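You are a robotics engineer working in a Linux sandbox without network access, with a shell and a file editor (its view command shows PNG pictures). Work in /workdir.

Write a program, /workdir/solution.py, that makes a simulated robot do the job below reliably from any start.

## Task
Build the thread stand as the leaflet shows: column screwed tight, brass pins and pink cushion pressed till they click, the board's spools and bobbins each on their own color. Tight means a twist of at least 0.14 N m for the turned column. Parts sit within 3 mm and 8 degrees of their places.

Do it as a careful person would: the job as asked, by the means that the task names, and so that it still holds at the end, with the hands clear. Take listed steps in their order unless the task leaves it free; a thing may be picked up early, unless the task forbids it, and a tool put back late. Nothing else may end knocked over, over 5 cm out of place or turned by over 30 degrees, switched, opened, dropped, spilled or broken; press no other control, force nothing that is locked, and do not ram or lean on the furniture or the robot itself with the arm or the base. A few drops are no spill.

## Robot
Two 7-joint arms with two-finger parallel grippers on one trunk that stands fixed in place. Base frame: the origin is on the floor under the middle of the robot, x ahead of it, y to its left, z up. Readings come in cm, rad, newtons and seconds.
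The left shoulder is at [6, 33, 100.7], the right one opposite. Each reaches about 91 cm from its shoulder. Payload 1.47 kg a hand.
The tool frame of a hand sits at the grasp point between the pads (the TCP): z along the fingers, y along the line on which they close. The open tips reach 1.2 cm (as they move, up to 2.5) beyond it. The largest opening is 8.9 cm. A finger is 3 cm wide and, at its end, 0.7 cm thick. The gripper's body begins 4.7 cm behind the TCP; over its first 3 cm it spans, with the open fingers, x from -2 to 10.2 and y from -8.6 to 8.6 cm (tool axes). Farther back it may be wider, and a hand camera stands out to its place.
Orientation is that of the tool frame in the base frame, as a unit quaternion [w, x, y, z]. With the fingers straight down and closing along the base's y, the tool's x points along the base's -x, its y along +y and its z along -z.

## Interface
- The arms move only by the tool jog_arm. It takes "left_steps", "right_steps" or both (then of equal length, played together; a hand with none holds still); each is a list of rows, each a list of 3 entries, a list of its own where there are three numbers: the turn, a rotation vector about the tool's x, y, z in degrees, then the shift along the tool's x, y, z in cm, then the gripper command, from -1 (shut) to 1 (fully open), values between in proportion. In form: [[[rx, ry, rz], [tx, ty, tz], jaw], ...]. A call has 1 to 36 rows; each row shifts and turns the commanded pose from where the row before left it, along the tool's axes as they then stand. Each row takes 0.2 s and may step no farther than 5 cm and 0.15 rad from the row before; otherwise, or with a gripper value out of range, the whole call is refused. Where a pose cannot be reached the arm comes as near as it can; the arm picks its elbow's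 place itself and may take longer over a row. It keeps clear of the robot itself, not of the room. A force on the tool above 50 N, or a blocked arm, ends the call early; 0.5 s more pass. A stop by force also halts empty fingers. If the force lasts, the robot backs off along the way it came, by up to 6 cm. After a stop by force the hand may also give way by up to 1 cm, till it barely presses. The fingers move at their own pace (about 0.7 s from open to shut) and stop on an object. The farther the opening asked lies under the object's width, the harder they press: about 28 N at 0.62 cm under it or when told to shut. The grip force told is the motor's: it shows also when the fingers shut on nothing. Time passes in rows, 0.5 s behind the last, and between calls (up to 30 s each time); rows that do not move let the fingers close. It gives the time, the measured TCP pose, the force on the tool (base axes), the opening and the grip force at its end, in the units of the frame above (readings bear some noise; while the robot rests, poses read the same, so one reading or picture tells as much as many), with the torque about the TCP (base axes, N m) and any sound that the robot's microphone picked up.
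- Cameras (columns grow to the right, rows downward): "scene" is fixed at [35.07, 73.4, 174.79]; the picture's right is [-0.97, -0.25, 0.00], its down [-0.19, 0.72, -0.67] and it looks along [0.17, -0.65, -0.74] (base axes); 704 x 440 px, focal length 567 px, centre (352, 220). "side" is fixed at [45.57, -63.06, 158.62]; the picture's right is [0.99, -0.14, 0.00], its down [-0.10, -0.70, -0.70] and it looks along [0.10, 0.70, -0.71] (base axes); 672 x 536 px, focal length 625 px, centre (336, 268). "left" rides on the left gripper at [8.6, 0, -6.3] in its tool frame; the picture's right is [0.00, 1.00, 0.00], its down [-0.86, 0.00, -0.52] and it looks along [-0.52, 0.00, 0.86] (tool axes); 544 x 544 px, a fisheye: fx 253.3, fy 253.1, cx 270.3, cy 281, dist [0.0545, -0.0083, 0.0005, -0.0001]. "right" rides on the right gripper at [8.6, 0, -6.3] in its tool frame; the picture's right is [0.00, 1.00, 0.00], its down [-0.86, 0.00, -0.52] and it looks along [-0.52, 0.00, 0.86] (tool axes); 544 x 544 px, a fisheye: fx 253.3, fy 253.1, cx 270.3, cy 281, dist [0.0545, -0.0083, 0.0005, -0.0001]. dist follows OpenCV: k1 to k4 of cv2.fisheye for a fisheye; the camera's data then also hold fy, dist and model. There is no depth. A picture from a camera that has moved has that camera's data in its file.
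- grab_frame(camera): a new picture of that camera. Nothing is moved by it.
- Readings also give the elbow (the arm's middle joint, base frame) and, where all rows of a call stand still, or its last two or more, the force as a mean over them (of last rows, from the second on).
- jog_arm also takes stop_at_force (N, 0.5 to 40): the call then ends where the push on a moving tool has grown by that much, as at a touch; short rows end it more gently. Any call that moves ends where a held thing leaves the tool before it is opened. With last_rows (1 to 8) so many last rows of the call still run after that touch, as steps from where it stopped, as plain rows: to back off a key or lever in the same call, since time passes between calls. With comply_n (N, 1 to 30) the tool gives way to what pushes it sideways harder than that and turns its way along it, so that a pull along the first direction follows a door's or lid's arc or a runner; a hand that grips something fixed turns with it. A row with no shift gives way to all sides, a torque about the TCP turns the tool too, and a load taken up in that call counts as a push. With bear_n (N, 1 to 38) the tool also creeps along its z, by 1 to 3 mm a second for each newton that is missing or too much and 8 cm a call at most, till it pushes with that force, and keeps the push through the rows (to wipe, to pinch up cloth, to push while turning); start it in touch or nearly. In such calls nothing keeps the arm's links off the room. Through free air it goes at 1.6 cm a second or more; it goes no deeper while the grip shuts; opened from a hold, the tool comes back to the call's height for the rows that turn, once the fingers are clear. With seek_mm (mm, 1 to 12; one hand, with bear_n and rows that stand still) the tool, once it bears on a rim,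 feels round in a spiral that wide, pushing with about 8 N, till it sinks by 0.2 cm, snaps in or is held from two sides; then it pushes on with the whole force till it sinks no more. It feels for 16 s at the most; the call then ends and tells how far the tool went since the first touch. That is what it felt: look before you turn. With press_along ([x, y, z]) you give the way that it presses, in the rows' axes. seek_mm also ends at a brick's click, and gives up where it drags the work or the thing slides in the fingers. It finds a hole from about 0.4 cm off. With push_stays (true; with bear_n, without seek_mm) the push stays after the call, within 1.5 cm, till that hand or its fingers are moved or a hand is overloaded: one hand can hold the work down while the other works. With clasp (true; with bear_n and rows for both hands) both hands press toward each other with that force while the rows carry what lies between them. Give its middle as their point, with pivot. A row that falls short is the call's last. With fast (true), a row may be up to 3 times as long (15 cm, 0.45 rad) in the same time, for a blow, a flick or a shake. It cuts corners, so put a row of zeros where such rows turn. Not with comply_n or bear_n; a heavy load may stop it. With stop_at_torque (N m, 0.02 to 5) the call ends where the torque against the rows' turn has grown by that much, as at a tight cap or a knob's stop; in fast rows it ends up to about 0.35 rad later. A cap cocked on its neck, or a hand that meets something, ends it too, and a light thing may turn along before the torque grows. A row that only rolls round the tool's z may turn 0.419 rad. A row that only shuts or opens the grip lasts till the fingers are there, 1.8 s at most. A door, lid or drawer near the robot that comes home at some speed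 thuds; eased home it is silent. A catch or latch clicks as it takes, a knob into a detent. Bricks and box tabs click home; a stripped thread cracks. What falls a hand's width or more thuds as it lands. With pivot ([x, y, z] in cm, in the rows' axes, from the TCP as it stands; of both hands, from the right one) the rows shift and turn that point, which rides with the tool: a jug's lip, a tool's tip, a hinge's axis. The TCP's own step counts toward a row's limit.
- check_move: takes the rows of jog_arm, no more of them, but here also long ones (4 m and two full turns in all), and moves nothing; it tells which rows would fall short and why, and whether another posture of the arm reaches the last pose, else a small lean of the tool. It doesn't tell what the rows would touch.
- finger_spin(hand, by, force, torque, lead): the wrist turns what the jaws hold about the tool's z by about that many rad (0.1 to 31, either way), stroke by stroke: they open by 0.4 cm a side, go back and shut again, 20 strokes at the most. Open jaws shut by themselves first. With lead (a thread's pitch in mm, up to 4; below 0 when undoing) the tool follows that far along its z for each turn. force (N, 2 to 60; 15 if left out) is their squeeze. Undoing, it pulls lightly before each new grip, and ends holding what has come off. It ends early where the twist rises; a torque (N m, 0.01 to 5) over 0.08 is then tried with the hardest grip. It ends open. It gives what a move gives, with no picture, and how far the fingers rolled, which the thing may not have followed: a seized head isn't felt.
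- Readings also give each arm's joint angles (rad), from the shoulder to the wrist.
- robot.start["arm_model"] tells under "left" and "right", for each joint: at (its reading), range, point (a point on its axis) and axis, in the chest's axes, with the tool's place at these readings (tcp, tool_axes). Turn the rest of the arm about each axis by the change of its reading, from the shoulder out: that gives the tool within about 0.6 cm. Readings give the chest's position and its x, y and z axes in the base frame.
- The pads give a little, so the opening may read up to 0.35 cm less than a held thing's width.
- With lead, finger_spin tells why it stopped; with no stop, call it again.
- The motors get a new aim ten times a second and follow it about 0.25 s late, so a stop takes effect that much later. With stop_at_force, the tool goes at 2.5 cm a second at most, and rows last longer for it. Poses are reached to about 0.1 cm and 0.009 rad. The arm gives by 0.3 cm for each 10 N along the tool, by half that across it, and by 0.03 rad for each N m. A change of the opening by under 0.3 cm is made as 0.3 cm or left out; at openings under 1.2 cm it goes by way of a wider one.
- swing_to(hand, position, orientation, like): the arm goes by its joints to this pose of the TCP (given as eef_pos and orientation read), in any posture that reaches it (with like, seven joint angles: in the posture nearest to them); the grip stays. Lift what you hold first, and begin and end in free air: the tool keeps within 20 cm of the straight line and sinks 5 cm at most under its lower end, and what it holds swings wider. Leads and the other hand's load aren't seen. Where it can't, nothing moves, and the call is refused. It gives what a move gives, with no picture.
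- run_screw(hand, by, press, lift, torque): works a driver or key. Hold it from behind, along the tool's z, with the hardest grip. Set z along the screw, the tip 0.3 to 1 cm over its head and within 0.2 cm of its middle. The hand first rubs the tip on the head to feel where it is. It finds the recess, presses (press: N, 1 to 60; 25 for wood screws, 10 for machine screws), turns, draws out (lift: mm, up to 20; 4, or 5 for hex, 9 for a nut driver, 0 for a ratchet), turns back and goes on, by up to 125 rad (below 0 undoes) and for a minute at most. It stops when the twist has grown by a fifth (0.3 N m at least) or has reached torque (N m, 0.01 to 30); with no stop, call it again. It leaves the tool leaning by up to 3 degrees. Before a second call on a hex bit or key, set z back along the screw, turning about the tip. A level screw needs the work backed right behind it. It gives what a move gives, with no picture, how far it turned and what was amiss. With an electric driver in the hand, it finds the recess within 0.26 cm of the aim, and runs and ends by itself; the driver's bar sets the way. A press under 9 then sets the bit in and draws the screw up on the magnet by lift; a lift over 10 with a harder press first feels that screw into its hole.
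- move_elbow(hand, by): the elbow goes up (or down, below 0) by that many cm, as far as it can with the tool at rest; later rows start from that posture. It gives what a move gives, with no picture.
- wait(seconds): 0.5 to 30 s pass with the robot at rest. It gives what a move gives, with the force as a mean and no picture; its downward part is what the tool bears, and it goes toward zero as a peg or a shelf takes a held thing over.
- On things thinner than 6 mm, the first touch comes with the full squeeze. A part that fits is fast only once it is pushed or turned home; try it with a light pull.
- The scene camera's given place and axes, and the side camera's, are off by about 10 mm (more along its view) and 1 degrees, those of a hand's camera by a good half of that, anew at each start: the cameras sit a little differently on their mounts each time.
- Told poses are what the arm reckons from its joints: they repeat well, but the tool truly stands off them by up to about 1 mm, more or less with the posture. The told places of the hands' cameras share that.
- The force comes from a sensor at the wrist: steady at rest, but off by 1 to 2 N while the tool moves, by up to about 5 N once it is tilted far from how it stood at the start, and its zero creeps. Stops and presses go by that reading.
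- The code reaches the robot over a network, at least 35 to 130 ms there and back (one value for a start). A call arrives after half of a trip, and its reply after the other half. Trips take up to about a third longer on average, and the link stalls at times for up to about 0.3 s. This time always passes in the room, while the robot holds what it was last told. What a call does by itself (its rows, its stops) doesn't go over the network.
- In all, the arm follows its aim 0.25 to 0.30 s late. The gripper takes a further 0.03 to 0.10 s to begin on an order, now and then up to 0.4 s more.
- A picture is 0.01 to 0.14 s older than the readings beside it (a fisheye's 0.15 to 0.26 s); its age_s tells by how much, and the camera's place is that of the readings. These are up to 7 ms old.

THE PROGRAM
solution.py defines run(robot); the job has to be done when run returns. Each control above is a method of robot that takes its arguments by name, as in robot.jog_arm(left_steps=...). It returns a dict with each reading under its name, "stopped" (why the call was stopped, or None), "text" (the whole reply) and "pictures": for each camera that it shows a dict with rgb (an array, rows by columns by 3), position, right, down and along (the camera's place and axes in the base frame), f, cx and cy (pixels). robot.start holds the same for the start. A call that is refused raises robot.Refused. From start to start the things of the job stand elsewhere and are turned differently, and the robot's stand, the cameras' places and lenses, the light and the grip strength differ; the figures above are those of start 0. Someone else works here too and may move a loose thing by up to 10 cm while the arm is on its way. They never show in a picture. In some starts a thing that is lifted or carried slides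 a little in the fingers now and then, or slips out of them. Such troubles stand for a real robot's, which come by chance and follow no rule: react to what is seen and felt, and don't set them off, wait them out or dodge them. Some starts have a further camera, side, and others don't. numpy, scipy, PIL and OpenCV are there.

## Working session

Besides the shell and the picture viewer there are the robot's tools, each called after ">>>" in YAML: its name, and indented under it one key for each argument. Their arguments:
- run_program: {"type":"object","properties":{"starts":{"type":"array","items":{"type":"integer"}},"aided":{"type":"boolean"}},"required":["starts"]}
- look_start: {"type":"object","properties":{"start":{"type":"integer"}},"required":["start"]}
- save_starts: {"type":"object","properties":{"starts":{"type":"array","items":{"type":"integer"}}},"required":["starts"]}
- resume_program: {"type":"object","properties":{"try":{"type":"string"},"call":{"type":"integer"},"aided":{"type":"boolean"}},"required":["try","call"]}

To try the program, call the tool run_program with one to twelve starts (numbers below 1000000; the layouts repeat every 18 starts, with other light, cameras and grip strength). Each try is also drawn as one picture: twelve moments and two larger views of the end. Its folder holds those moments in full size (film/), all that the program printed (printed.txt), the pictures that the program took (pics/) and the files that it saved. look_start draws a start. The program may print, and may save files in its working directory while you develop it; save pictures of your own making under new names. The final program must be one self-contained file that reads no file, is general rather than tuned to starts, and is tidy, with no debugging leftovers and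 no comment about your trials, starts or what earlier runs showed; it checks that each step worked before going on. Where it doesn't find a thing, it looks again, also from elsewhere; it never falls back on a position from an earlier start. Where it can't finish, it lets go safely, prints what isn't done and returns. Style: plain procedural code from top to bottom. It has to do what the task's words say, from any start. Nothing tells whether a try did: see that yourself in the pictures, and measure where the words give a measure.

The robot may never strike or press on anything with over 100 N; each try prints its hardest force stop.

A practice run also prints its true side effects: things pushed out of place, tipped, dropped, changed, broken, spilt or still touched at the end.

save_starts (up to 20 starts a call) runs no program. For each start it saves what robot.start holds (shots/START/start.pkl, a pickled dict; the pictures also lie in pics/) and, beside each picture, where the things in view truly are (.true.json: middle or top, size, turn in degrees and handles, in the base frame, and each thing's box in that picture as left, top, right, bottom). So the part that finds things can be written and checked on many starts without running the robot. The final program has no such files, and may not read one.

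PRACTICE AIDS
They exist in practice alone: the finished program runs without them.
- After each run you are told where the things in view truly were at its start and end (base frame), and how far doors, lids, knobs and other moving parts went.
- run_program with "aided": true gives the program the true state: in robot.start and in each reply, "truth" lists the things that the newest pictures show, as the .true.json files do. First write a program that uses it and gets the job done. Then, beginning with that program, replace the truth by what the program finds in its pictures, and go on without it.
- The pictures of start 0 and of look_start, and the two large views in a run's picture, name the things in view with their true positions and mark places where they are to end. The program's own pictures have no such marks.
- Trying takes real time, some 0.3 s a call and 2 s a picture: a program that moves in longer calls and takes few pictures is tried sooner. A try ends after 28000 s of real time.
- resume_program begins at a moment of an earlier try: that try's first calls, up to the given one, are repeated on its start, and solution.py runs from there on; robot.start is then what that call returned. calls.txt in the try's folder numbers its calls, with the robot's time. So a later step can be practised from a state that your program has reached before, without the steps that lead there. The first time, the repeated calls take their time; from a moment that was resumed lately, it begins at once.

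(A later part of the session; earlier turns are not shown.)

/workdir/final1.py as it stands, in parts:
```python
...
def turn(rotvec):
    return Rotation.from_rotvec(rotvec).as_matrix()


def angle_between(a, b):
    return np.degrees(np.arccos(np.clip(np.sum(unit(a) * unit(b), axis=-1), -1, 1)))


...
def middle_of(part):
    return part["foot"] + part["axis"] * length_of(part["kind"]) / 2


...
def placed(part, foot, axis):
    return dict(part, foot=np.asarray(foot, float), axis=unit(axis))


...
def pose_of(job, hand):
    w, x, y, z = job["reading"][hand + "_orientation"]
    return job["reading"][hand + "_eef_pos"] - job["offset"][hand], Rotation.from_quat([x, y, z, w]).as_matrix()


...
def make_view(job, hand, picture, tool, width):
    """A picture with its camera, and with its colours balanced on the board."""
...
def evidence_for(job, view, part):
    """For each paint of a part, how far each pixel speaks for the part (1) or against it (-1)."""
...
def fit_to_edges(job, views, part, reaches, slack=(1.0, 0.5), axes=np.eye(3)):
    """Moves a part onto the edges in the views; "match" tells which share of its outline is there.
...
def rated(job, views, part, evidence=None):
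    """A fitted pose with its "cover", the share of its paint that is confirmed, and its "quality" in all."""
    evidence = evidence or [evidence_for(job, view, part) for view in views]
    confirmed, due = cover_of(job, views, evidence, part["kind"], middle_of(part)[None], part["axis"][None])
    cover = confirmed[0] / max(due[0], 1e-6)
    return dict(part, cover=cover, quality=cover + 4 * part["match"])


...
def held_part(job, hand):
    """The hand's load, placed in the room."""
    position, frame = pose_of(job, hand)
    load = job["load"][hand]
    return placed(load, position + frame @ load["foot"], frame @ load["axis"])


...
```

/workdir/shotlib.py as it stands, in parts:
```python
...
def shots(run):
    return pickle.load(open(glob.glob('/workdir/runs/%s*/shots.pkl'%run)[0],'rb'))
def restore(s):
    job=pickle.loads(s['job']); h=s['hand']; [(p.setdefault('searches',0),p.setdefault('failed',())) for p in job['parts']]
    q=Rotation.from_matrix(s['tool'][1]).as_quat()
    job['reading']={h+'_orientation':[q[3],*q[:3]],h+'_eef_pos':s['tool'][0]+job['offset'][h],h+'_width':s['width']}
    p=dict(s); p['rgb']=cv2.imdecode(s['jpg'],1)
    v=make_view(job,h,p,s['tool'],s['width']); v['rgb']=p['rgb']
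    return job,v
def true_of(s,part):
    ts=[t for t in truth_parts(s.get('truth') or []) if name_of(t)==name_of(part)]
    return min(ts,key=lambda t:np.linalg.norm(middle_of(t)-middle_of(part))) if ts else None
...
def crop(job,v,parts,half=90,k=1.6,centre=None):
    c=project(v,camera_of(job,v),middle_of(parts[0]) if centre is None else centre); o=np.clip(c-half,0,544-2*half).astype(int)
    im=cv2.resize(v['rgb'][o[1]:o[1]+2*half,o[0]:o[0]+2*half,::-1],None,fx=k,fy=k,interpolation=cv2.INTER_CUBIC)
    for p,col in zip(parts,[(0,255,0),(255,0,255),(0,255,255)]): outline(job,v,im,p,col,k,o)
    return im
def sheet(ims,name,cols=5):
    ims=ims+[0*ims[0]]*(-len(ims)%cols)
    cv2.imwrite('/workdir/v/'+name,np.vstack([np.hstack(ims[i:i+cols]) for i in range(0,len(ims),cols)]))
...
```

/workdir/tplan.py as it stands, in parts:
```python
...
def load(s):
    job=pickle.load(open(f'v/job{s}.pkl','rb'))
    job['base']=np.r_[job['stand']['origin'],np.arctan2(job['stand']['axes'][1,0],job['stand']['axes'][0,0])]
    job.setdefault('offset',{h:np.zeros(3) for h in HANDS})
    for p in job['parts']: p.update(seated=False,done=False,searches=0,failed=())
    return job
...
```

View /workdir/runs/027_start114/film.png

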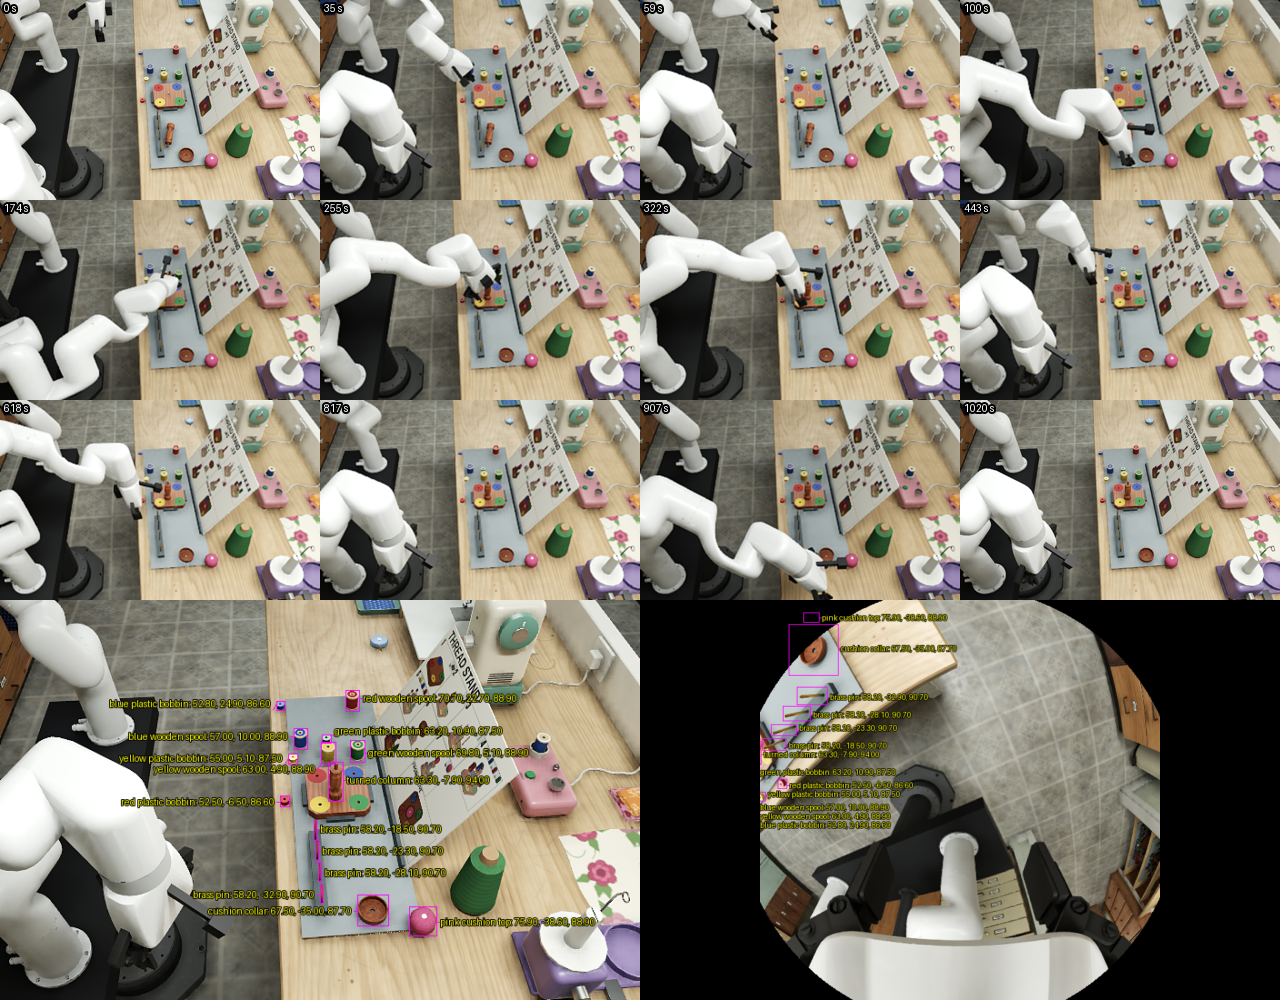

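```bash
cd /workdir; ls runs/027_start114/pics | grep png | head -60 | tr '\n' ' '; echo; awk '{printf "%s:%s:%s ", $1,$2,substr($4,1,4)}' runs/027_start114/calls.txt | cut -c1-3500; cat src/x_debug.py; cat dev.sh; cat mont.py
```

```text
000_left.png 000_right.png 000_scene.png 000_side.png 007_left.png 011_left.png 015_left.png 019_left.png 022_left.png 036_left.png 040_left.png 043_left.png 047_left.png 050_left.png 056_right.png 060_right.png 064_right.png 067_right.png 071_right.png 075_right.png 078_right.png 082_right.png 085_right.png 089_right.png 094_right.png 105_right.png 109_right.png 118_right.png 121_right.png 130_right.png 134_right.png 143_right.png 146_right.png 152_left.png 155_left.png 158_left.png 162_left.png 165_left.png 171_right.png 174_right.png 177_right.png 183_left.png 186_left.png 190_left.png 193_left.png 199_right.png 202_right.png 205_right.png 208_right.png 212_right.png 215_right.png 218_right.png 221_right.png 224_right.png 228_right.png 231_right.png 234_right.png 237_right.png 240_right.png 243_right.png 
1:0.1:chec 2:6.0:jog_ 3:6.1:chec 4:13.2:jog_ 5:13.3:grab 6:13.6:chec 7:18.3:jog_ 8:18.4:grab 9:18.6:chec 10:23.6:jog_ 11:23.7:grab 12:23.9:chec 13:29.0:jog_ 14:29.1:grab 15:29.3:chec 16:33.3:jog_ 17:33.5:grab 18:35.1:jog_ 19:35.2:chec 20:38.7:jog_ 21:39.5:jog_ 22:40.4:jog_ 23:41.6:jog_ 24:45.9:jog_ 25:47.1:jog_ 26:47.4:chec 27:50.8:jog_ 28:50.9:grab 29:51.1:chec 30:53.2:jog_ 31:53.3:grab 32:53.5:chec 33:55.5:jog_ 34:55.6:grab 35:55.8:chec 36:58.7:jog_ 37:58.8:grab 38:59.0:chec 39:62.0:jog_ 40:62.2:grab 41:62.4:chec 42:66.8:jog_ 43:66.9:chec 44:71.0:jog_ 45:71.1:grab 46:71.3:chec 47:77.4:jog_ 48:77.5:grab 49:77.7:chec 50:82.7:jog_ 51:82.8:grab 52:83.0:chec 53:87.7:jog_ 54:87.8:grab 55:88.0:chec 56:91.0:jog_ 57:91.2:grab 58:91.5:chec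 59:94.5:jog_ 60:94.7:grab 61:94.9:chec 62:96.9:jog_ 63:97.0:grab 64:97.2:chec 65:99.9:jog_ 66:100.0:grab 67:100.2:chec 68:103.0:jog_ 69:103.2:grab 70:103.4:chec 71:106.2:jog_ 72:106.3:grab 73:129.3:jog_ 74:129.5:chec 75:134.8:jog_ 76:134.9:grab 77:137.0:jog_ 78:138.6:jog_ 79:140.3:jog_ 80:141.2:chec 81:148.2:jog_ 82:152.1:jog_ 83:153.1:jog_ 84:154.8:jog_ 85:155.0:grab 86:155.5:chec 87:161.9:jog_ 88:162.0:grab 89:164.3:jog_ 90:165.2:jog_ 91:166.0:jog_ 92:167.1:jog_ 93:168.8:jog_ 94:169.0:chec 95:174.4:jog_ 96:174.7:grab 97:175.6:chec 98:177.9:jog_ 99:178.0:grab 100:180.0:jog_ 101:185.4:jog_ 102:186.6:jog_ 103:187.9:jog_ 104:189.1:jog_ 105:190.1:jog_ 106:191.8:jog_ 107:192.0:grab 108:192.2:chec 109:196.0:jog_ 110:196.2:grab 111:196.4:chec 112:201.4:jog_ 113:201.5:chec 114:205.8:jog_ 115:211.4:swin 116:211.6:chec 117:215.7:jog_ 118:215.8:grab 119:216.0:chec 120:221.0:jog_ 121:221.1:grab 122:221.4:chec 123:227.4:jog_ 124:227.6:chec 125:232.2:jog_ 126:232.3:grab 127:232.5:chec 128:235.2:jog_ 129:235.3:grab 130:235.5:chec 131:237.5:jog_ 132:237.6:grab 133:237.8:chec 134:239.9:jog_ 135:240.0:grab 136:240.2:chec 137:243.2:jog_ 138:243.4:grab 139:244.8:chec 140:248.8:jog_ 141:249.2:chec 142:255.2:jog_ 143:255.3:grab 144:255.5:chec 145:259.6:jog_ 146:259.7:grab 147:259.9:chec 148:264.5:jog_ 149:264.6:grab 150:265.7:chec 151:271.9:jog_ 152:272.1:chec 153:278.7:jog_ 154:278.8:grab 155:279.0:chec 156:284.1:jog_ 157:284.2:grab 158:284.4:chec 159:289.1:jog_ 160:289.2:grab 161:289.4:chec 162:293.4:jog_ 163:293.6:grab 164:293.8:chec 165:298.8:jog_ 166:298.9:chec 167:305.0:jog_ 168:305.1:grab 169:305.3:chec 170:309.9:jog_ 171:310.0:grab 172:310.2:chec 173:314.9:jog_ 174:315.1:grab 175:315.3:chec 176:318.3:jog_ 177:318.4:grab 178:318.6:chec 179:321.6:jog_ 180:321.8:grab 181:322.0:chec 182:324.0:jog_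 183:324.1:grab 184:324.3:chec 185:326.4:jog_ 186:326.5:grab 187:326.7:chec 188:329.5:jog_ 189:329.6:grab 190:329.8:chec 191:332.9:jog_ 192:333.0:grab 193:335.7:chec 194:338.7:jog_ 195:338.8:grab 196:339.0:chec 197:341.1:jog_ 198:341.2:grab 199:341.4:chec 200:344.0:jog_ 201:344.1:grab 202:344.3:chec 203:346.4:jog_ 204:346.5:grab 205:346.7:chec 206:349.7:jog_ 207:349.9:grab 208:350.1:chec 209:353.1:jog_ 210:353.2:grab 211:353.4:chec 212:355.5:jog_ 213:355.6:grab 214:355.8:chec 215:357.8:jog_ 216:358.0:grab 217:358.1:chec 218:361.4:jog_ 219:361.5:grab 220:361.7:chec 221:364.3:jog_ 222:364.4:grab 223:364.6:chec 224:367.5:jog_ 225:367.6:grab 226:367.8:chec 227:372.8:jog_ 228:372.9:grab 229:373.1:chec 230:378.2:jog_ 231:378.3:grab 232:378.5:chec 233:383.5:jog_ 234:383.7:grab 235:383.9:chec 236:386.9:jog_ 237:387.0:grab 238:387.2:chec 239:392.5:jog_ 240:392.6:chec 241:398.7:jog_ 242:398.8:grab 243:399.0:chec 244:404.0:jog_ 245:404.1:grab 2


# ======================================================== DEV ONLY
import time as _time, pickle as _pickle, traceback as _tb
np.set_printoptions(precision=2, suppress=True, linewidth=200)
_LOG=open('log.txt','w'); _D=[0]; _J={}; _N=[0]; _SHOTS=[]; _T0=_time.time()
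def log(*a):
    j=_J.get('job'); print('%4d %6.1f'%(_N[0],j['reading']['time'] if j else 0),' '*_D[0],*a,file=_LOG,flush=True)
def _short(v):
    j=_J.get('job')
    if isinstance(v,dict) and 'robot' in v: return ''
    if isinstance(v,dict) and 'score' in v: return 'plan(%s %s %.1f w%.2f+%.1f slant %d lean %d roll %d %s)'%(v['hand'],name_of(v['part']),v['score'],v['width'],v['opening']-v['width'],np.degrees(np.arctan2(v['part']['axis']@v['frame'][:,0],-v['part']['axis']@v['frame'][:,2])),angle_between(v['frame'][:,2],-UP),np.degrees(coordinates(j,v['hand'],v['position'],v['frame'])[5]),'final' if v['seat'] else 'RELAY')
    if isinstance(v,dict) and 'kind' in v: return name_of(v)+(' %s %s'%(in_stand(j,middle_of(v)),v['axis']) if 'foot' in v else '')+(' m%.2f c%.2f'%(v['match'],v.get('cover',9)) if 'match' in v else '')
    if isinstance(v,dict): return '{}'
    if isinstance(v,(list,tuple)): return '[%d]'%len(v)+(_short(v[0]) if len(v) and isinstance(v[0],dict) and 'score' in v[0] else '')
    if isinstance(v,np.ndarray): return str(v) if v.size<7 else ''
    if isinstance(v,float): return '%.2f'%v
    return str(v)
def _trace(name,enter=True,only_fail=False):
    f=globals()[name]
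    def g(*a,**k):
        if enter: log('>',name,*[_short(x) for x in a])
        _D[0]+=1; _J.setdefault('stack',[]).append(name)
        try: r=f(*a,**k)
        finally: _D[0]-=1; _J['stack'].pop()
        if not only_fail or r is None or r is False: log('<',name,*([] if enter else [_short(x) for x in a]),'=',_short(r))
        return r
    globals()[name]=g
class _Robot:
    def __init__(s,r): s.r=r; s.start=r.start; s.Refused=r.Refused
    def __getattr__(s,n):
        def f(**k):
            _N[0]+=1; r=getattr(s.r,n)(**k)
            if n=='grab_frame':
                j=_J['job']; h=k['camera']; _J['truth']=r.get('truth')
                p=dict(r['pictures'][h]); p['jpg']=cv2.imencode('.jpg',p.pop('rgb'),[cv2.IMWRITE_JPEG_QUALITY,97,cv2.IMWRITE_JPEG_SAMPLING_FACTOR,cv2.IMWRITE_JPEG_SAMPLING_FACTOR_444])[1]
                p.update(hand=h,n=_N[0],stack=list(_J['stack']),tool=pose_of(j,h),width=width_of(j,h),truth=r.get('truth'),job=_pickle.dumps({a:b for a,b in j.items() if a not in('robot','reading')})); _SHOTS.append(p)
            elif n!='check_move':
                h=k.get('hand') or ('left' if 'left_steps' in k else 'right'); st=_J['stack'][-1] if _J['stack'] else ''
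                if r.get('heard') or (r['stopped'] and st not in('tap',)) or st in('press','slide_down','twist_home','touch'):
                    log('  .',st,np.array(r[h+'_eef_pos']),'F',np.array(r[h+'_force']),'T',np.array(r[h+'_wrist_torque']),'w',r[h+'_width'],r[h+'_gripper_force'],r.get('heard',''),(r['stopped'] or '').split(': ')[-1][:60])
                if 'short' in r['text']: log('  SHORT',[l for l in r['text'].split('\n') if 'short' in l])
            return r
        return f
def _true_error(part):
    ts=[t for t in truth_parts(_J.get('truth') or []) if name_of(t)==name_of(part)]
    if not ts: return ''
    t=min(ts,key=lambda t:np.linalg.norm(middle_of(t)-middle_of(part)))
    return 'true-est %s tilt %.0f'%(middle_of(t)-middle_of(part),angle_between(t['axis'],UP))
_new_job=new_job
def new_job(robot):
    _J['stack']=[]; _J['job']=_new_job(_Robot(robot)); return _J['job']
_tap=tap
def tap(job,hand,start,frame,*a):
    n=_N[0]; _J['stack'].append('tap'); r=_tap(job,hand,start,frame,*a); _J['stack'].pop()
    log('tap aim',start-_J['home'],'end',r-_J['home'],'F',np.array(job['reading'][hand+'_force'])-_J['f0'],'' if job['reading']['stopped'] else 'free','again%d'%(_N[0]-n-2)*(_N[0]-n>2)); return r
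_feel=feel_in
def feel_in(job,hand,home,frame,seat):
    _J['home']=home; _J['f0']=force_on(job,hand); log('lean %d'%angle_between(frame[:,2],-UP),'x',frame[:,0]); return _feel(job,hand,home,frame,seat)
_fl=feel_length
def feel_length(job,hand,home,frame,seat):
    _J['home']=home; _J['f0']=force_on(job,hand); r=_fl(job,hand,home,frame,seat); log('longer',None if r is None else (r-home)[2]); return r
_check=has_slid
def has_slid(job,hand):
    a=held_part(job,hand); r=_check(job,hand)
    b=held_part(job,hand); log('hold',job['load'][hand]['foot'],job['load'][hand]['axis'],'SLID %s %.1f'%(middle_of(b)-middle_of(a),angle_between(a['axis'],b['axis'])) if r else '',_true_error(b)); return r
_fos=found_on_seat
def found_on_seat(job,views,part):
    r=_fos(job,views,part); log('on seat',name_of(part),len(views),r,_true_error(placed(part,part['seat']['foot'],UP))); return r
_gb=get_bearings
def get_bearings(job,hand):
    r=_gb(job,hand); log('bearings',hand,job.get('base'),job['mount'][hand],job['offset'][hand]); return r
for _n in 'unwind search look_closer pick seat_part set_down screw_tight press feel_in slide_down touch click_home twist_home has_slid let_go'.split(): _trace(_n)
for _n in 'locate next_plan refit_base do_step'.split(): _trace(_n,False)
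for _n in 'travel way_out hover reach_around'.split(): _trace(_n,False,True)
_sa=seen_again
def seen_again(job,views,part,*a,**k):
    r=_sa(job,views,part,*a,**k)
    if r is None or _J['stack'][-1]!='forget_moved': log('seen_again',_short(part),'->',None if r is None else '%s m%.2f c%.2f %s'%(middle_of(r)-middle_of(part),r['match'],r['cover'],_true_error(r)))
    return r
_fm=forget_moved
def forget_moved(*a):
    _J['stack'].append('forget_moved'); r=_fm(*a); _J['stack'].pop(); return r
_fr=follow_route
def follow_route(job,hand,*a):
    r=_fr(job,hand,*a); J=np.array(job['reading'][hand+'_joint angles'])
    if abs(J[4])>1.3 or abs(J[2])>1.7 or J[5]<-.2: log('joints',hand,J,'loaded' if job['load'][hand] else '')
    return r
_run=run
def run(robot):
    try: _run(robot)
    except Exception: log(_tb.format_exc()); print('CRASH',_tb.format_exc()[-400:])
    log('end; real %.0f s'%(_time.time()-_T0)); _pickle.dump(_SHOTS,open('shots.pkl','wb'))
python build.py a_head b_hand c_look c_parts d_plan e_survey f_steps x_truth x_debug "$@" && python undefined.py
import sys,cv2,numpy as np
def mont(files,out,cols,scale=1.0,crop=None,labels=None):
    ims=[]
    for i,f in enumerate(files):
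        im=cv2.imread(f) if isinstance(f,str) else f
        if crop: im=im[crop[1]:crop[3],crop[0]:crop[2]]
        im=cv2.resize(im,None,fx=scale,fy=scale,interpolation=cv2.INTER_CUBIC if scale>1 else cv2.INTER_AREA)
        lab=labels[i] if labels else (f[-30:] if isinstance(f,str) else '')
        cv2.putText(im,lab,(3,14),0,0.45,(0,0,0),3);cv2.putText(im,lab,(3,14),0,0.45,(0,255,255),1)
        ims.append(im)
    h=max(i.shape[0] for i in ims);w=max(i.shape[1] for i in ims)
    rows=(len(ims)+cols-1)//cols
    M=np.zeros((rows*h,cols*w,3),np.uint8)
    for i,im in enumerate(ims): M[(i//cols)*h:(i//cols)*h+im.shape[0],(i%cols)*w:(i%cols)*w+im.shape[1]]=im
    cv2.imwrite(out,M)
if __name__=='__main__':
    mont(sys.argv[4:],sys.argv[1],int(sys.argv[2]),float(sys.argv[3]))
```

```bash
cd /workdir && P=runs/027_start114/pics; python mont.py v/m114.png 3 0.85 $P/094_right.png $P/105_right.png $P/109_right.png $P/118_right.png $P/121_right.png $P/130_right.png; cat $P/118_right.json | head -40; cat shotlib.py; cat tslid.py; cat src/x_resume.py; ls runs/024_start6
```

```text
{"position": [62.71, -9.02, 111.06], "right": [0.9257, -0.3781, 0.0006], "down": [-0.3278, -0.8033, -0.4972], "along": [0.1885, 0.4602, -0.8676], "f": 253.3, "cx": 270.3, "cy": 281.0, "fy": 253.1, "dist": [0.0545, -0.0083, 0.0005, -0.0001], "model": "fisheye", "age_s": 0.198}import pickle,sys,glob,os,time
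import numpy as np, cv2
np.set_printoptions(precision=2,suppress=True,linewidth=200)
for f in 'a_head b_hand c_look c_parts d_plan e_survey f_steps x_truth'.split(): exec(open('/workdir/src/%s.py'%f).read())
def shots(run):
    return pickle.load(open(glob.glob('/workdir/runs/%s*/shots.pkl'%run)[0],'rb'))
def restore(s):
    job=pickle.loads(s['job']); h=s['hand']; [(p.setdefault('searches',0),p.setdefault('failed',())) for p in job['parts']]
    q=Rotation.from_matrix(s['tool'][1]).as_quat()
    job['reading']={h+'_orientation':[q[3],*q[:3]],h+'_eef_pos':s['tool'][0]+job['offset'][h],h+'_width':s['width']}
    p=dict(s); p['rgb']=cv2.imdecode(s['jpg'],1)
    v=make_view(job,h,p,s['tool'],s['width']); v['rgb']=p['rgb']
    return job,v
def true_of(s,part):
    ts=[t for t in truth_parts(s.get('truth') or []) if name_of(t)==name_of(part)]
    return min(ts,key=lambda t:np.linalg.norm(middle_of(t)-middle_of(part))) if ts else None
def outline(job,v,im,part,col=(0,255,0),k=1,o=(0,0)):
    cam=camera_of(job,v); fr=frame_along(part['axis'])
    pts,_=outline_of(part['kind'],(cam[0]-part['foot'])@fr)
    for x,y in project(v,cam,part['foot']+pts@fr.T): cv2.circle(im,(int((x+.5-o[0])*k),int((y+.5-o[1])*k)),1,col,-1)
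def crop(job,v,parts,half=90,k=1.6,centre=None):
    c=project(v,camera_of(job,v),middle_of(parts[0]) if centre is None else centre); o=np.clip(c-half,0,544-2*half).astype(int)
    im=cv2.resize(v['rgb'][o[1]:o[1]+2*half,o[0]:o[0]+2*half,::-1],None,fx=k,fy=k,interpolation=cv2.INTER_CUBIC)
    for p,col in zip(parts,[(0,255,0),(255,0,255),(0,255,255)]): outline(job,v,im,p,col,k,o)
    return im
def sheet(ims,name,cols=5):
    ims=ims+[0*ims[0]]*(-len(ims)%cols)
    cv2.imwrite('/workdir/v/'+name,np.vstack([np.hstack(ims[i:i+cols]) for i in range(0,len(ims),cols)]))
def views_in(S,a,b):
    """views of the shots with call numbers a..b, made with the job of the last one"""
    L=[s for s in S if a<=s['n']<=b]; job,_=restore(L[-1]); V=[]; T=[]
    for s in L:
        p=dict(s); p['rgb']=cv2.imdecode(s['jpg'],1); v=make_view(job,s['hand'],p,s['tool'],s['width']); v['rgb']=p['rgb']; V.append(v)
        for t in truth_parts(s.get('truth') or []):
            if not any(name_of(u)==name_of(t) and np.linalg.norm(middle_of(u)-middle_of(t))<.5 for u in T): T.append(t)
    return job,V,T
def paint_crop(job,v,centre,name,half,k):
    c=project(v,camera_of(job,v),centre); o=np.clip(c-half,0,544-2*half).astype(int)
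    return cv2.cvtColor(cv2.resize(v['paint'][name][o[1]:o[1]+2*half,o[0]:o[0]+2*half],None,fx=k,fy=k),cv2.COLOR_GRAY2BGR)
from shotlib import *
for run in sys.argv[1:]:
  for s in shots(run):
    if s['stack'][-1:]!=['has_slid'] or not s['truth']: continue
    job,v=restore(s); h=s['hand']
    if not job['load'][h]: continue
    part=held_part(job,h); t=true_of(s,part); frame=pose_of(job,h)[1]
    if t is None: continue
    views=[v]; evidence=[evidence_for(job,v,part)]
    kept = rated(job, views, fit_to_edges(job, views, part, (2, 1.5), ((0.08, 0.03, 0.08), 0.015), frame), evidence)
    tilts = (0, -0.25, 0.25) if part["kind"] == "column" else (0,)
    grip, best = pose_of(job, h)[0] + frame[:, 2], kept
    for x, z, tilt in itertools.product((-1.4, -0.7, 0, 0.7, 1.4), (0, 0.7, 1.4), tilts):
        spin = turn(tilt * frame[:, 1])
        guess = placed(part, grip + spin @ (part["foot"] - grip) + frame @ (x, 0, z), spin @ part["axis"])
        fit = fit_to_edges(job, views, guess, (5, 4, 3, 2, 1.5), ((0.4, 0.03, 0.4), (0.15, 0.01, 0.15)), frame)
        best = max(best, rated(job, views, fit, evidence), key=lambda pose: pose["quality"])
    sight=unit(middle_of(part)-camera_of(job,v)[0]); perp=np.cross(frame[:,1],sight)
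    d=middle_of(best)-middle_of(part); e=middle_of(t)-middle_of(part)
    if best['quality']>kept['quality']+.2 or np.linalg.norm(e)>.3:
        print(run[-11:],s['n'],name_of(part),'q %.2f->%.2f'%(kept['quality'],best['quality']),'fit sight %.2f perp %.2f'%(d@sight,d@perp),'| true sight %.2f perp %.2f'%(e@sight,e@perp),'world',e,'down %.0f'%angle_between(sight,-UP))

import os as _os
def build(job):
    run,n=open('/workdir/resume.txt').read().split()[:2]; n=int(n)
    s=[s for s in _pickle.load(open('/workdir/runs/%s/shots.pkl'%run,'rb')) if s['n']<=n][-1]
    job.update(_pickle.loads(s['job'])); _N[0]=n
    jog(job,'left',still_rows(job,'left',1))
    for p in job['parts']: p['searches']=0
    exec(open('/workdir/resume.txt').read().split('\n',1)[1],globals(),dict(job=job))
def new_job(robot):
    robot.start.setdefault('arm_model',dict(left=dict(point=[[6,33,0]]),right=dict(point=[[6,-33,0]])))
    robot.start.setdefault('chest position',[0,0,100.7])
    _J['stack']=[]; _J['job']=_new_job(_Robot(robot)); return _J['job']
calls.txt
film.png
log.txt
printed.txt
shots.pkl
solution.py
```

View /workdir/v/m114.png

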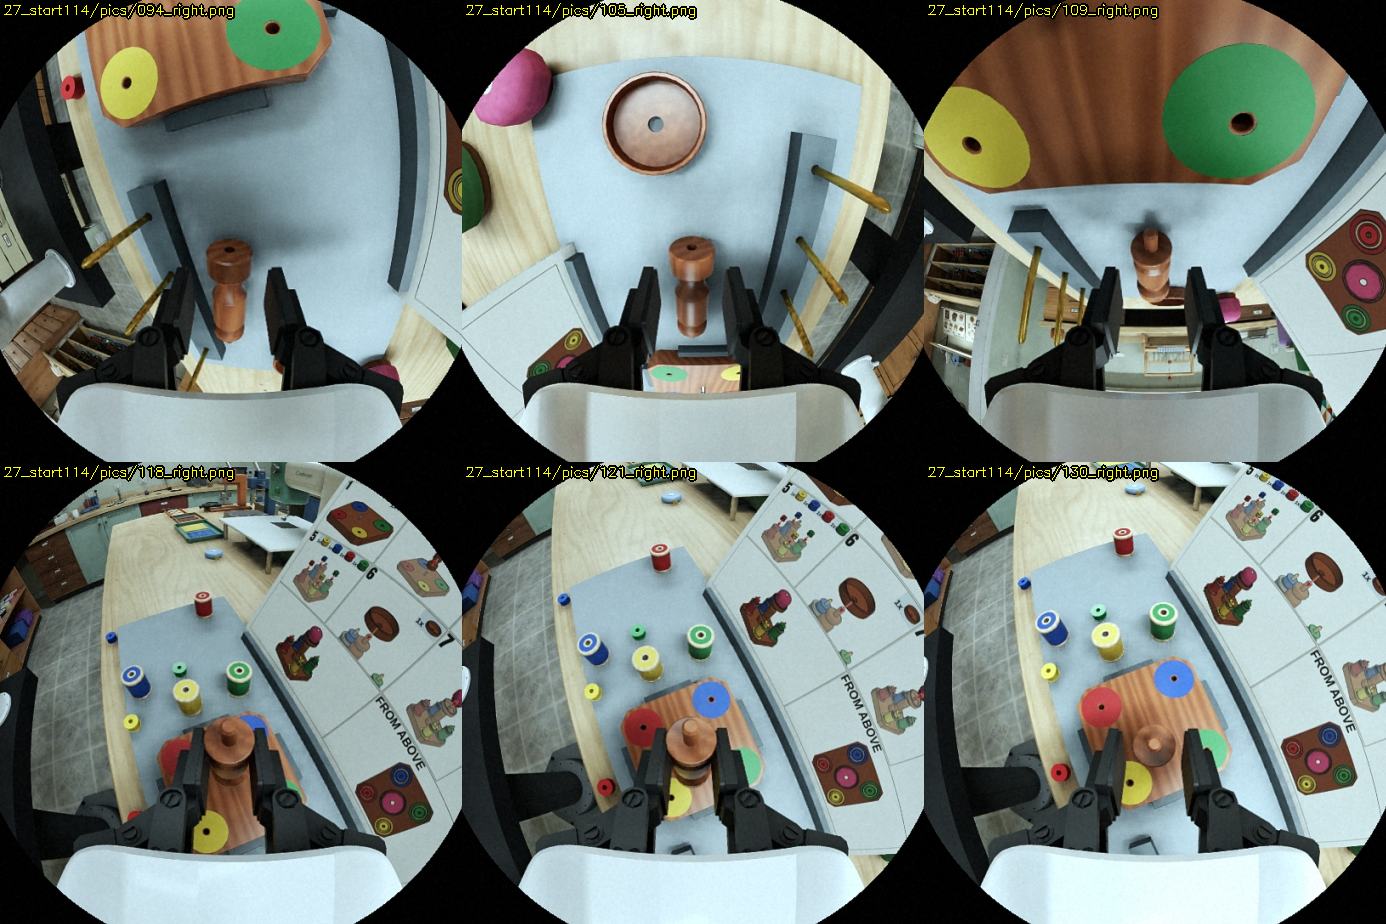

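```bash
cd /workdir && bash dev.sh; cat src/x_truth.py; cat lg.py
```

```text
def truth_parts(things):
    parts=[]
    for t in things:
        n=t['name']; kind=[k for k in ('collar','column','cushion','pin','spool','bobbin') if k in n]
        if not kind or 'base' in n: continue
        kind=kind[0]; a=np.radians(t['yaw']-90); b=np.radians(t['tilt'])
        axis=np.array([np.sin(b)*np.cos(a),np.sin(b)*np.sin(a),np.cos(b)])
        p=dict(kind=kind,axis=axis,foot=np.array(t['centre'])-axis*t['size'][2]/2,id=len(parts))
        if kind in('spool','bobbin'): p['colour']=n.split()[0]
        parts.append(p)
    return parts
def truth_job(robot,start,things):
    parts=truth_parts(things)
    pins=[p for p in parts if p['kind']=='pin']
    top=max(pins,key=lambda p:p['foot'][1])['foot']
    job=dict(robot=robot,reading=start,jaw={h:1 for h in HANDS},load={h:None for h in HANDS},parts=parts)
    job['shoulder']={h:np.array(start['arm_model'][h]['point'][0])+start['chest position'] for h in HANDS}
    job['stand']=dict(origin=np.array([top[0]+5.8,top[1]+12.5,88.9]),axes=np.eye(3))
    return job
# compact log view: lg.py RUN [from] [to]   (call numbers)
import sys,glob,re
run=sys.argv[1]; a=int(sys.argv[2]) if len(sys.argv)>2 else 0; b=int(sys.argv[3]) if len(sys.argv)>3 else 99999
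taps=[]; hov=0; last=''
for l in open(glob.glob('/workdir/runs/%s/log.txt'%run)[0]):
    m=re.match(r'\s*(\d+)\s+([\d.]+)\s+(.*)',l)
    if not m: print(l.rstrip()[:150]); continue
    n,t,s=int(m[1]),m[2],re.sub(r'\s+',' ',m[3]).replace('[ ','[')
    if not a<=n<=b: continue
    if s.startswith('tap aim'): taps.append(re.search(r'end (\[.*?\])',s)[1]); continue
    if s.startswith('< feel_in'): print(n,'taps',len(taps),taps[-1:] and taps[-1],s[9:]); taps=[]; continue
    if s.startswith('< hover'): hov+=1; continue
    if hov: print('  hover None x',hov); hov=0
    if re.match(r'> (has_slid|feel_in|slide_down|let_go|seat_part|press|twist_home|touch)|< (has_slid|let_go|press|pick = True|seat_part = True|refit|do_step|next_plan.*plan\()|lean |\. (twist_home|slide_down|touch)',s) and 'left the' not in s: continue
    if s.startswith('. press') and 'snap' not in s and 'left the' not in s: continue
    if s.startswith('< locate') and n<90 and 'None' not in s: continue
    print(n,s[:150])
```

>>> run_program:
  starts: [114]
  aided: true

```text
start 114: the program ran to its end; ended at 904 s after 484 calls; force stops 0; side effects: none; picture: runs/028_start114/film.png
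truly, at the start (base frame, cm): green wooden spool middle [69.8, 5.1, 88.9], turned -18.0 degrees; green plastic bobbin middle [63.2, 10.9, 87.5], turned -36.0 degrees; red wooden spool middle [70.7, 22.7, 88.9], turned 171.0 degrees; red plastic bobbin middle [52.5, -6.5, 86.6], turned -77.0 degrees; blue wooden spool middle [57.0, 10.0, 88.9], turned -22.0 degrees; blue plastic bobbin middle [52.8, 24.9, 86.6], turned 100.0 degrees; yellow wooden spool middle [63.0, 4.9, 88.9], turned 103.0 degrees; yellow plastic bobbin middle [55.0, 5.1, 87.5], turned -34.0 degrees; cushion collar middle [67.5, -35.0, 87.7], turned 61.0 degrees; turned column middle [62.1, -26.4, 88.3], turned -13.0 degrees; brass pin middle [58.2, -18.5, 90.7], turned -90.0 degrees; brass pin middle [58.2, -23.3, 90.7], turned -90.0 degrees; brass pin middle [58.2, -28.1, 90.7], turned -90.0 degrees; brass pin middle [58.2, -32.9, 90.7], turned -90.0 degrees; pink cushion top middle [75.9, -38.6, 88.9], turned 48.0 degrees; thread stand base middle [64.0, -6.0, 88.5], turned -90.0 degrees
truly, at the end (base frame, cm): green wooden spool middle [68.1, -10.0, 90.9], turned 12.0 degrees; green plastic bobbin middle [68.1, -10.1, 93.5], turned -66.0 degrees; red wooden spool middle [60.1, -1.8, 90.9], turned 148.0 degrees; red plastic bobbin middle [59.9, -1.8, 93.5], turned 29.0 degrees; blue wooden spool middle [68.2, -2.0, 90.9], turned -61.0 degrees; blue plastic bobbin middle [68.3, -2.0, 93.5], turned 63.0 degrees; yellow wooden spool middle [59.9, -10.0, 90.9], turned 88.0 degrees; yellow plastic bobbin middle [59.8, -10.0, 93.5], turned -42.0 degrees; cushion collar middle [64.1, -6.0, 98.2], turned 91.0 degrees; turned column middle [64.0, -6.0, 94.0], turned 176.0 degrees; brass pin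 middle [60.0, -1.8, 91.5], turned -105.0 degrees; brass pin middle [59.8, -10.0, 91.5], turned -75.0 degrees; brass pin middle [68.2, -1.9, 91.5], turned -60.0 degrees; brass pin middle [68.0, -10.1, 91.5], turned -22.0 degrees; pink cushion top middle [64.0, -6.0, 100.0], turned 78.0 degrees
The column is screwed in with 0.23 N m.
The thread stand is built.
```

```bash
cd /workdir && cp final1.py solution.py && python lg.py 028_start114 72 125 | cut -c1-170 | head -40; mkdir -p keep && cp -r runs/027_start114/pics keep/p114 && cat > piclib.py <<'EOF'
from shotlib import *
import json
def pic_views(folder,S,names,job,width=8.88):
    V=[]
    for n in names:
        h=n.split('_')[1]; s=[s for s in S if s['hand']==h][0]
        A=np.array([s['right'],s['down'],s['along']]).T; j0=pickle.loads(s['job'])
        rel=s['tool'][1].T@A; off=(np.array(s['position'])-s['tool'][0]-j0['offset'][h])@s['tool'][1]
        p=json.load(open(folder+'/'+n+'.json')); p['rgb']=cv2.imread(folder+'/'+n+'.png')[...,::-1].copy()
        F=Rotation.from_matrix(np.array([p['right'],p['down'],p['along']]).T@rel.T).as_matrix()
        tool=(np.array(p['position'])-F@off-job['offset'][h],F)
        v=make_view(job,h,p,tool,width); v.update(rgb=p['rgb'],tool=tool,width=width); V.append(v)
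    return V
def set_tool(job,v):
    h=v['hand']; q=Rotation.from_matrix(v['tool'][1]).as_quat()
    job['reading']={h+'_orientation':[q[3],*q[:3]],h+'_eef_pos':v['tool'][0]+job['offset'][h],h+'_width':v['width']}
EOF
cat > t114.py <<'EOF'
from piclib import *
S=shots('028_start114')
s=[s for s in S if s['stack'][-1:]==['has_slid']][0]
job,v0=restore(s); h='right'; print('028 tool',s['tool'][0],s['tool'][1][:,2],job['load'][h]['foot'],job['load'][h]['axis'],s['width'])
part=held_part(job,h); ims=[crop(job,v0,[part,true_of(s,part)],70,3)]
V=pic_views('keep/p114',S,['118_right','121_right'],job,s['width'])
for v in [v0]+V:
    if v is not v0: set_tool(job,v)
    print('tool',pose_of(job,h)[0],pose_of(job,h)[1][:,2])
    part=held_part(job,h); frame=pose_of(job,h)[1]; views=[v]; evidence=[evidence_for(job,v,part)]
    kept = rated(job, views, fit_to_edges(job, views, part, (2, 1.5), ((0.08, 0.03, 0.08), 0.015), frame), evidence)
    print(' kept m%.2f c%.2f'%(kept['match'],kept['cover']))
    grip=pose_of(job,h)[0]+frame[:,2]; L=[]
    for x, z, tilt in itertools.product((-1.4, -0.7, 0, 0.7, 1.4), (0, 0.7, 1.4), (0,-.25,.25)):
        spin = turn(tilt * frame[:, 1])
        guess = placed(part, grip + spin @ (part["foot"] - grip) + frame @ (x, 0, z), spin @ part["axis"])
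        L.append(rated(job,views,fit_to_edges(job, views, guess, (5, 4, 3, 2, 1.5), ((0.4, 0.03, 0.4), (0.15, 0.01, 0.15)), frame),evidence))
    L.sort(key=lambda p:-p['quality'])
    for p in L[:6]: print('   m%.2f c%.2f'%(p['match'],p['cover']),'dmid',middle_of(p)-middle_of(part),'dfoot',p['foot']-part['foot'],'tilt %.1f'%angle_between(p['axis'],part['axis']))
    ims.append(crop(job,v,[part,L[0]],70,3)); ims.append(crop(job,v,[],70,3,middle_of(part)))
sheet(ims[1::2]+ims[2::2],'t114.png',3)
EOF
OMP_NUM_THREADS=1 python t114.py
```

```text
75 seen_again column [-1.88 -20.48 -0.61] [-0.23 -0.97 -0.02] -> [-0.02 -0.01 -0. ] m0.72 c1.00 true-est [0.05 0.02 0.03] tilt 91
78 > set_down right [1]
81 . set_down [65.59 -26.41 90.55] F [0.2 -0.1 0.2] T [0. 0.01 0.01] w 2.88 28.0 the force on the tool changed by as much as was asked; the c
84 seen_again column [1.5 -16.5 -0.59] [-0. 1. 0.] m0.72 c1.00 -> [-0. 0.01 -0. ] m0.61 c0.98 true-est [0.05 -0.07 0.01] tilt 92
84 < set_down = None
84 > pick plan(right column 3.4 w2.55+1.3 slant 59 lean 31 roll 77 final)
87 seen_again column [1.5 -16.49 -0.6 ] [-0. 1. -0.02] -> [0.03 -0.04 0.01] m0.60 c0.84 true-est [0.02 -0.03 0. ] tilt 92
93 hold [-5.82 -0. 5.49] [0.87 -0. -0.49] true-est [0.09 -0.04 0.05] tilt 0
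95 taps 1 [0.04 -0.04 0.5 ]  = True
97 < slide_down = 0.29
101 on seat column 1 True true-est [0.02 -0.07 0.32] tilt 0
101 < seat_part = None
101 > screw_tight column [0. 0. 5.4] [0. 0. 1.]
104 seen_again column [0. 0. 5.4] [0. 0. 1.] -> [-0.07 -0.05 0. ] m0.68 c0.15 true-est [0.09 -0.02 0.02] tilt 0
028 tool [ 63.16  -7.62 100.42] [ 0.34  0.8  -0.49] [-5.82 -0.    5.49] [ 0.87 -0.   -0.49] 2.52
tool [ 63.16  -7.62 100.42] [ 0.34  0.8  -0.49]
 kept m0.42 c0.00
   m0.57 c0.00 dmid [ 0.33  0.79 -0.02] dfoot [0.81 1.96 0.14] tilt 14.4
   m0.54 c0.00 dmid [0.3  0.72 0.21] dfoot [0.78 1.88 0.37] tilt 14.2
   m0.53 c0.00 dmid [ 0.41  0.97 -0.99] dfoot [ 0.89  2.13 -0.83] tilt 14.3
   m0.53 c0.00 dmid [ 0.36  0.87 -0.52] dfoot [ 0.84  2.03 -0.36] tilt 14.3
   m0.47 c0.00 dmid [0.25 0.61 0.85] dfoot [0.72 1.77 1.  ] tilt 14.2
   m0.45 c0.00 dmid [ 0.44  1.05 -1.49] dfoot [ 0.91  2.18 -1.34] tilt 13.9
tool [ 63.23  -7.72 100.51] [ 0.33  0.81 -0.48]
 kept m0.39 c0.00
   m0.58 c0.00 dmid [ 0.35  0.86 -0.02] dfoot [0.83 2.04 0.16] tilt 14.4
   m0.54 c0.00 dmid [ 0.39  0.96 -0.57] dfoot [ 0.87  2.13 -0.4 ] tilt 14.3
   m0.53 c0.00 dmid [0.32 0.78 0.26] dfoot [0.79 1.95 0.43] tilt 14.3
   m0.53 c0.00 dmid [ 0.43  1.05 -0.97] dfoot [ 0.91  2.22 -0.8 ] tilt 14.3
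   m0.46 c0.00 dmid [ 0.47  1.14 -1.49] dfoot [ 0.94  2.28 -1.32] tilt 14.0
   m0.46 c0.00 dmid [0.27 0.66 0.9 ] dfoot [0.74 1.83 1.07] tilt 14.3
tool [ 63.14  -7.89 101.15] [ 0.28  0.66 -0.7 ]
 kept m0.56 c-0.04
   m0.60 c-0.04 dmid [0.02 0.05 0.11] dfoot [0.05 0.09 0.1 ] tilt 0.6
   m0.58 c0.00 dmid [0.32 0.76 0.65] dfoot [0.75 1.78 0.49] tilt 12.6
   m0.58 c-0.01 dmid [ 0.21  0.49 -0.86] dfoot [ 0.58  1.38 -1.01] tilt 11.0
   m0.53 c0.00 dmid [ 0.3   0.72 -0.3 ] dfoot [ 0.74  1.75 -0.46] tilt 12.7
   m0.48 c-0.06 dmid [-0.03 -0.07 -0.89] dfoot [-0.04 -0.12 -0.87] tilt 0.6
   m0.45 c0.00 dmid [ 0.27  0.66 -1.28] dfoot [ 0.71  1.67 -1.45] tilt 12.5
```

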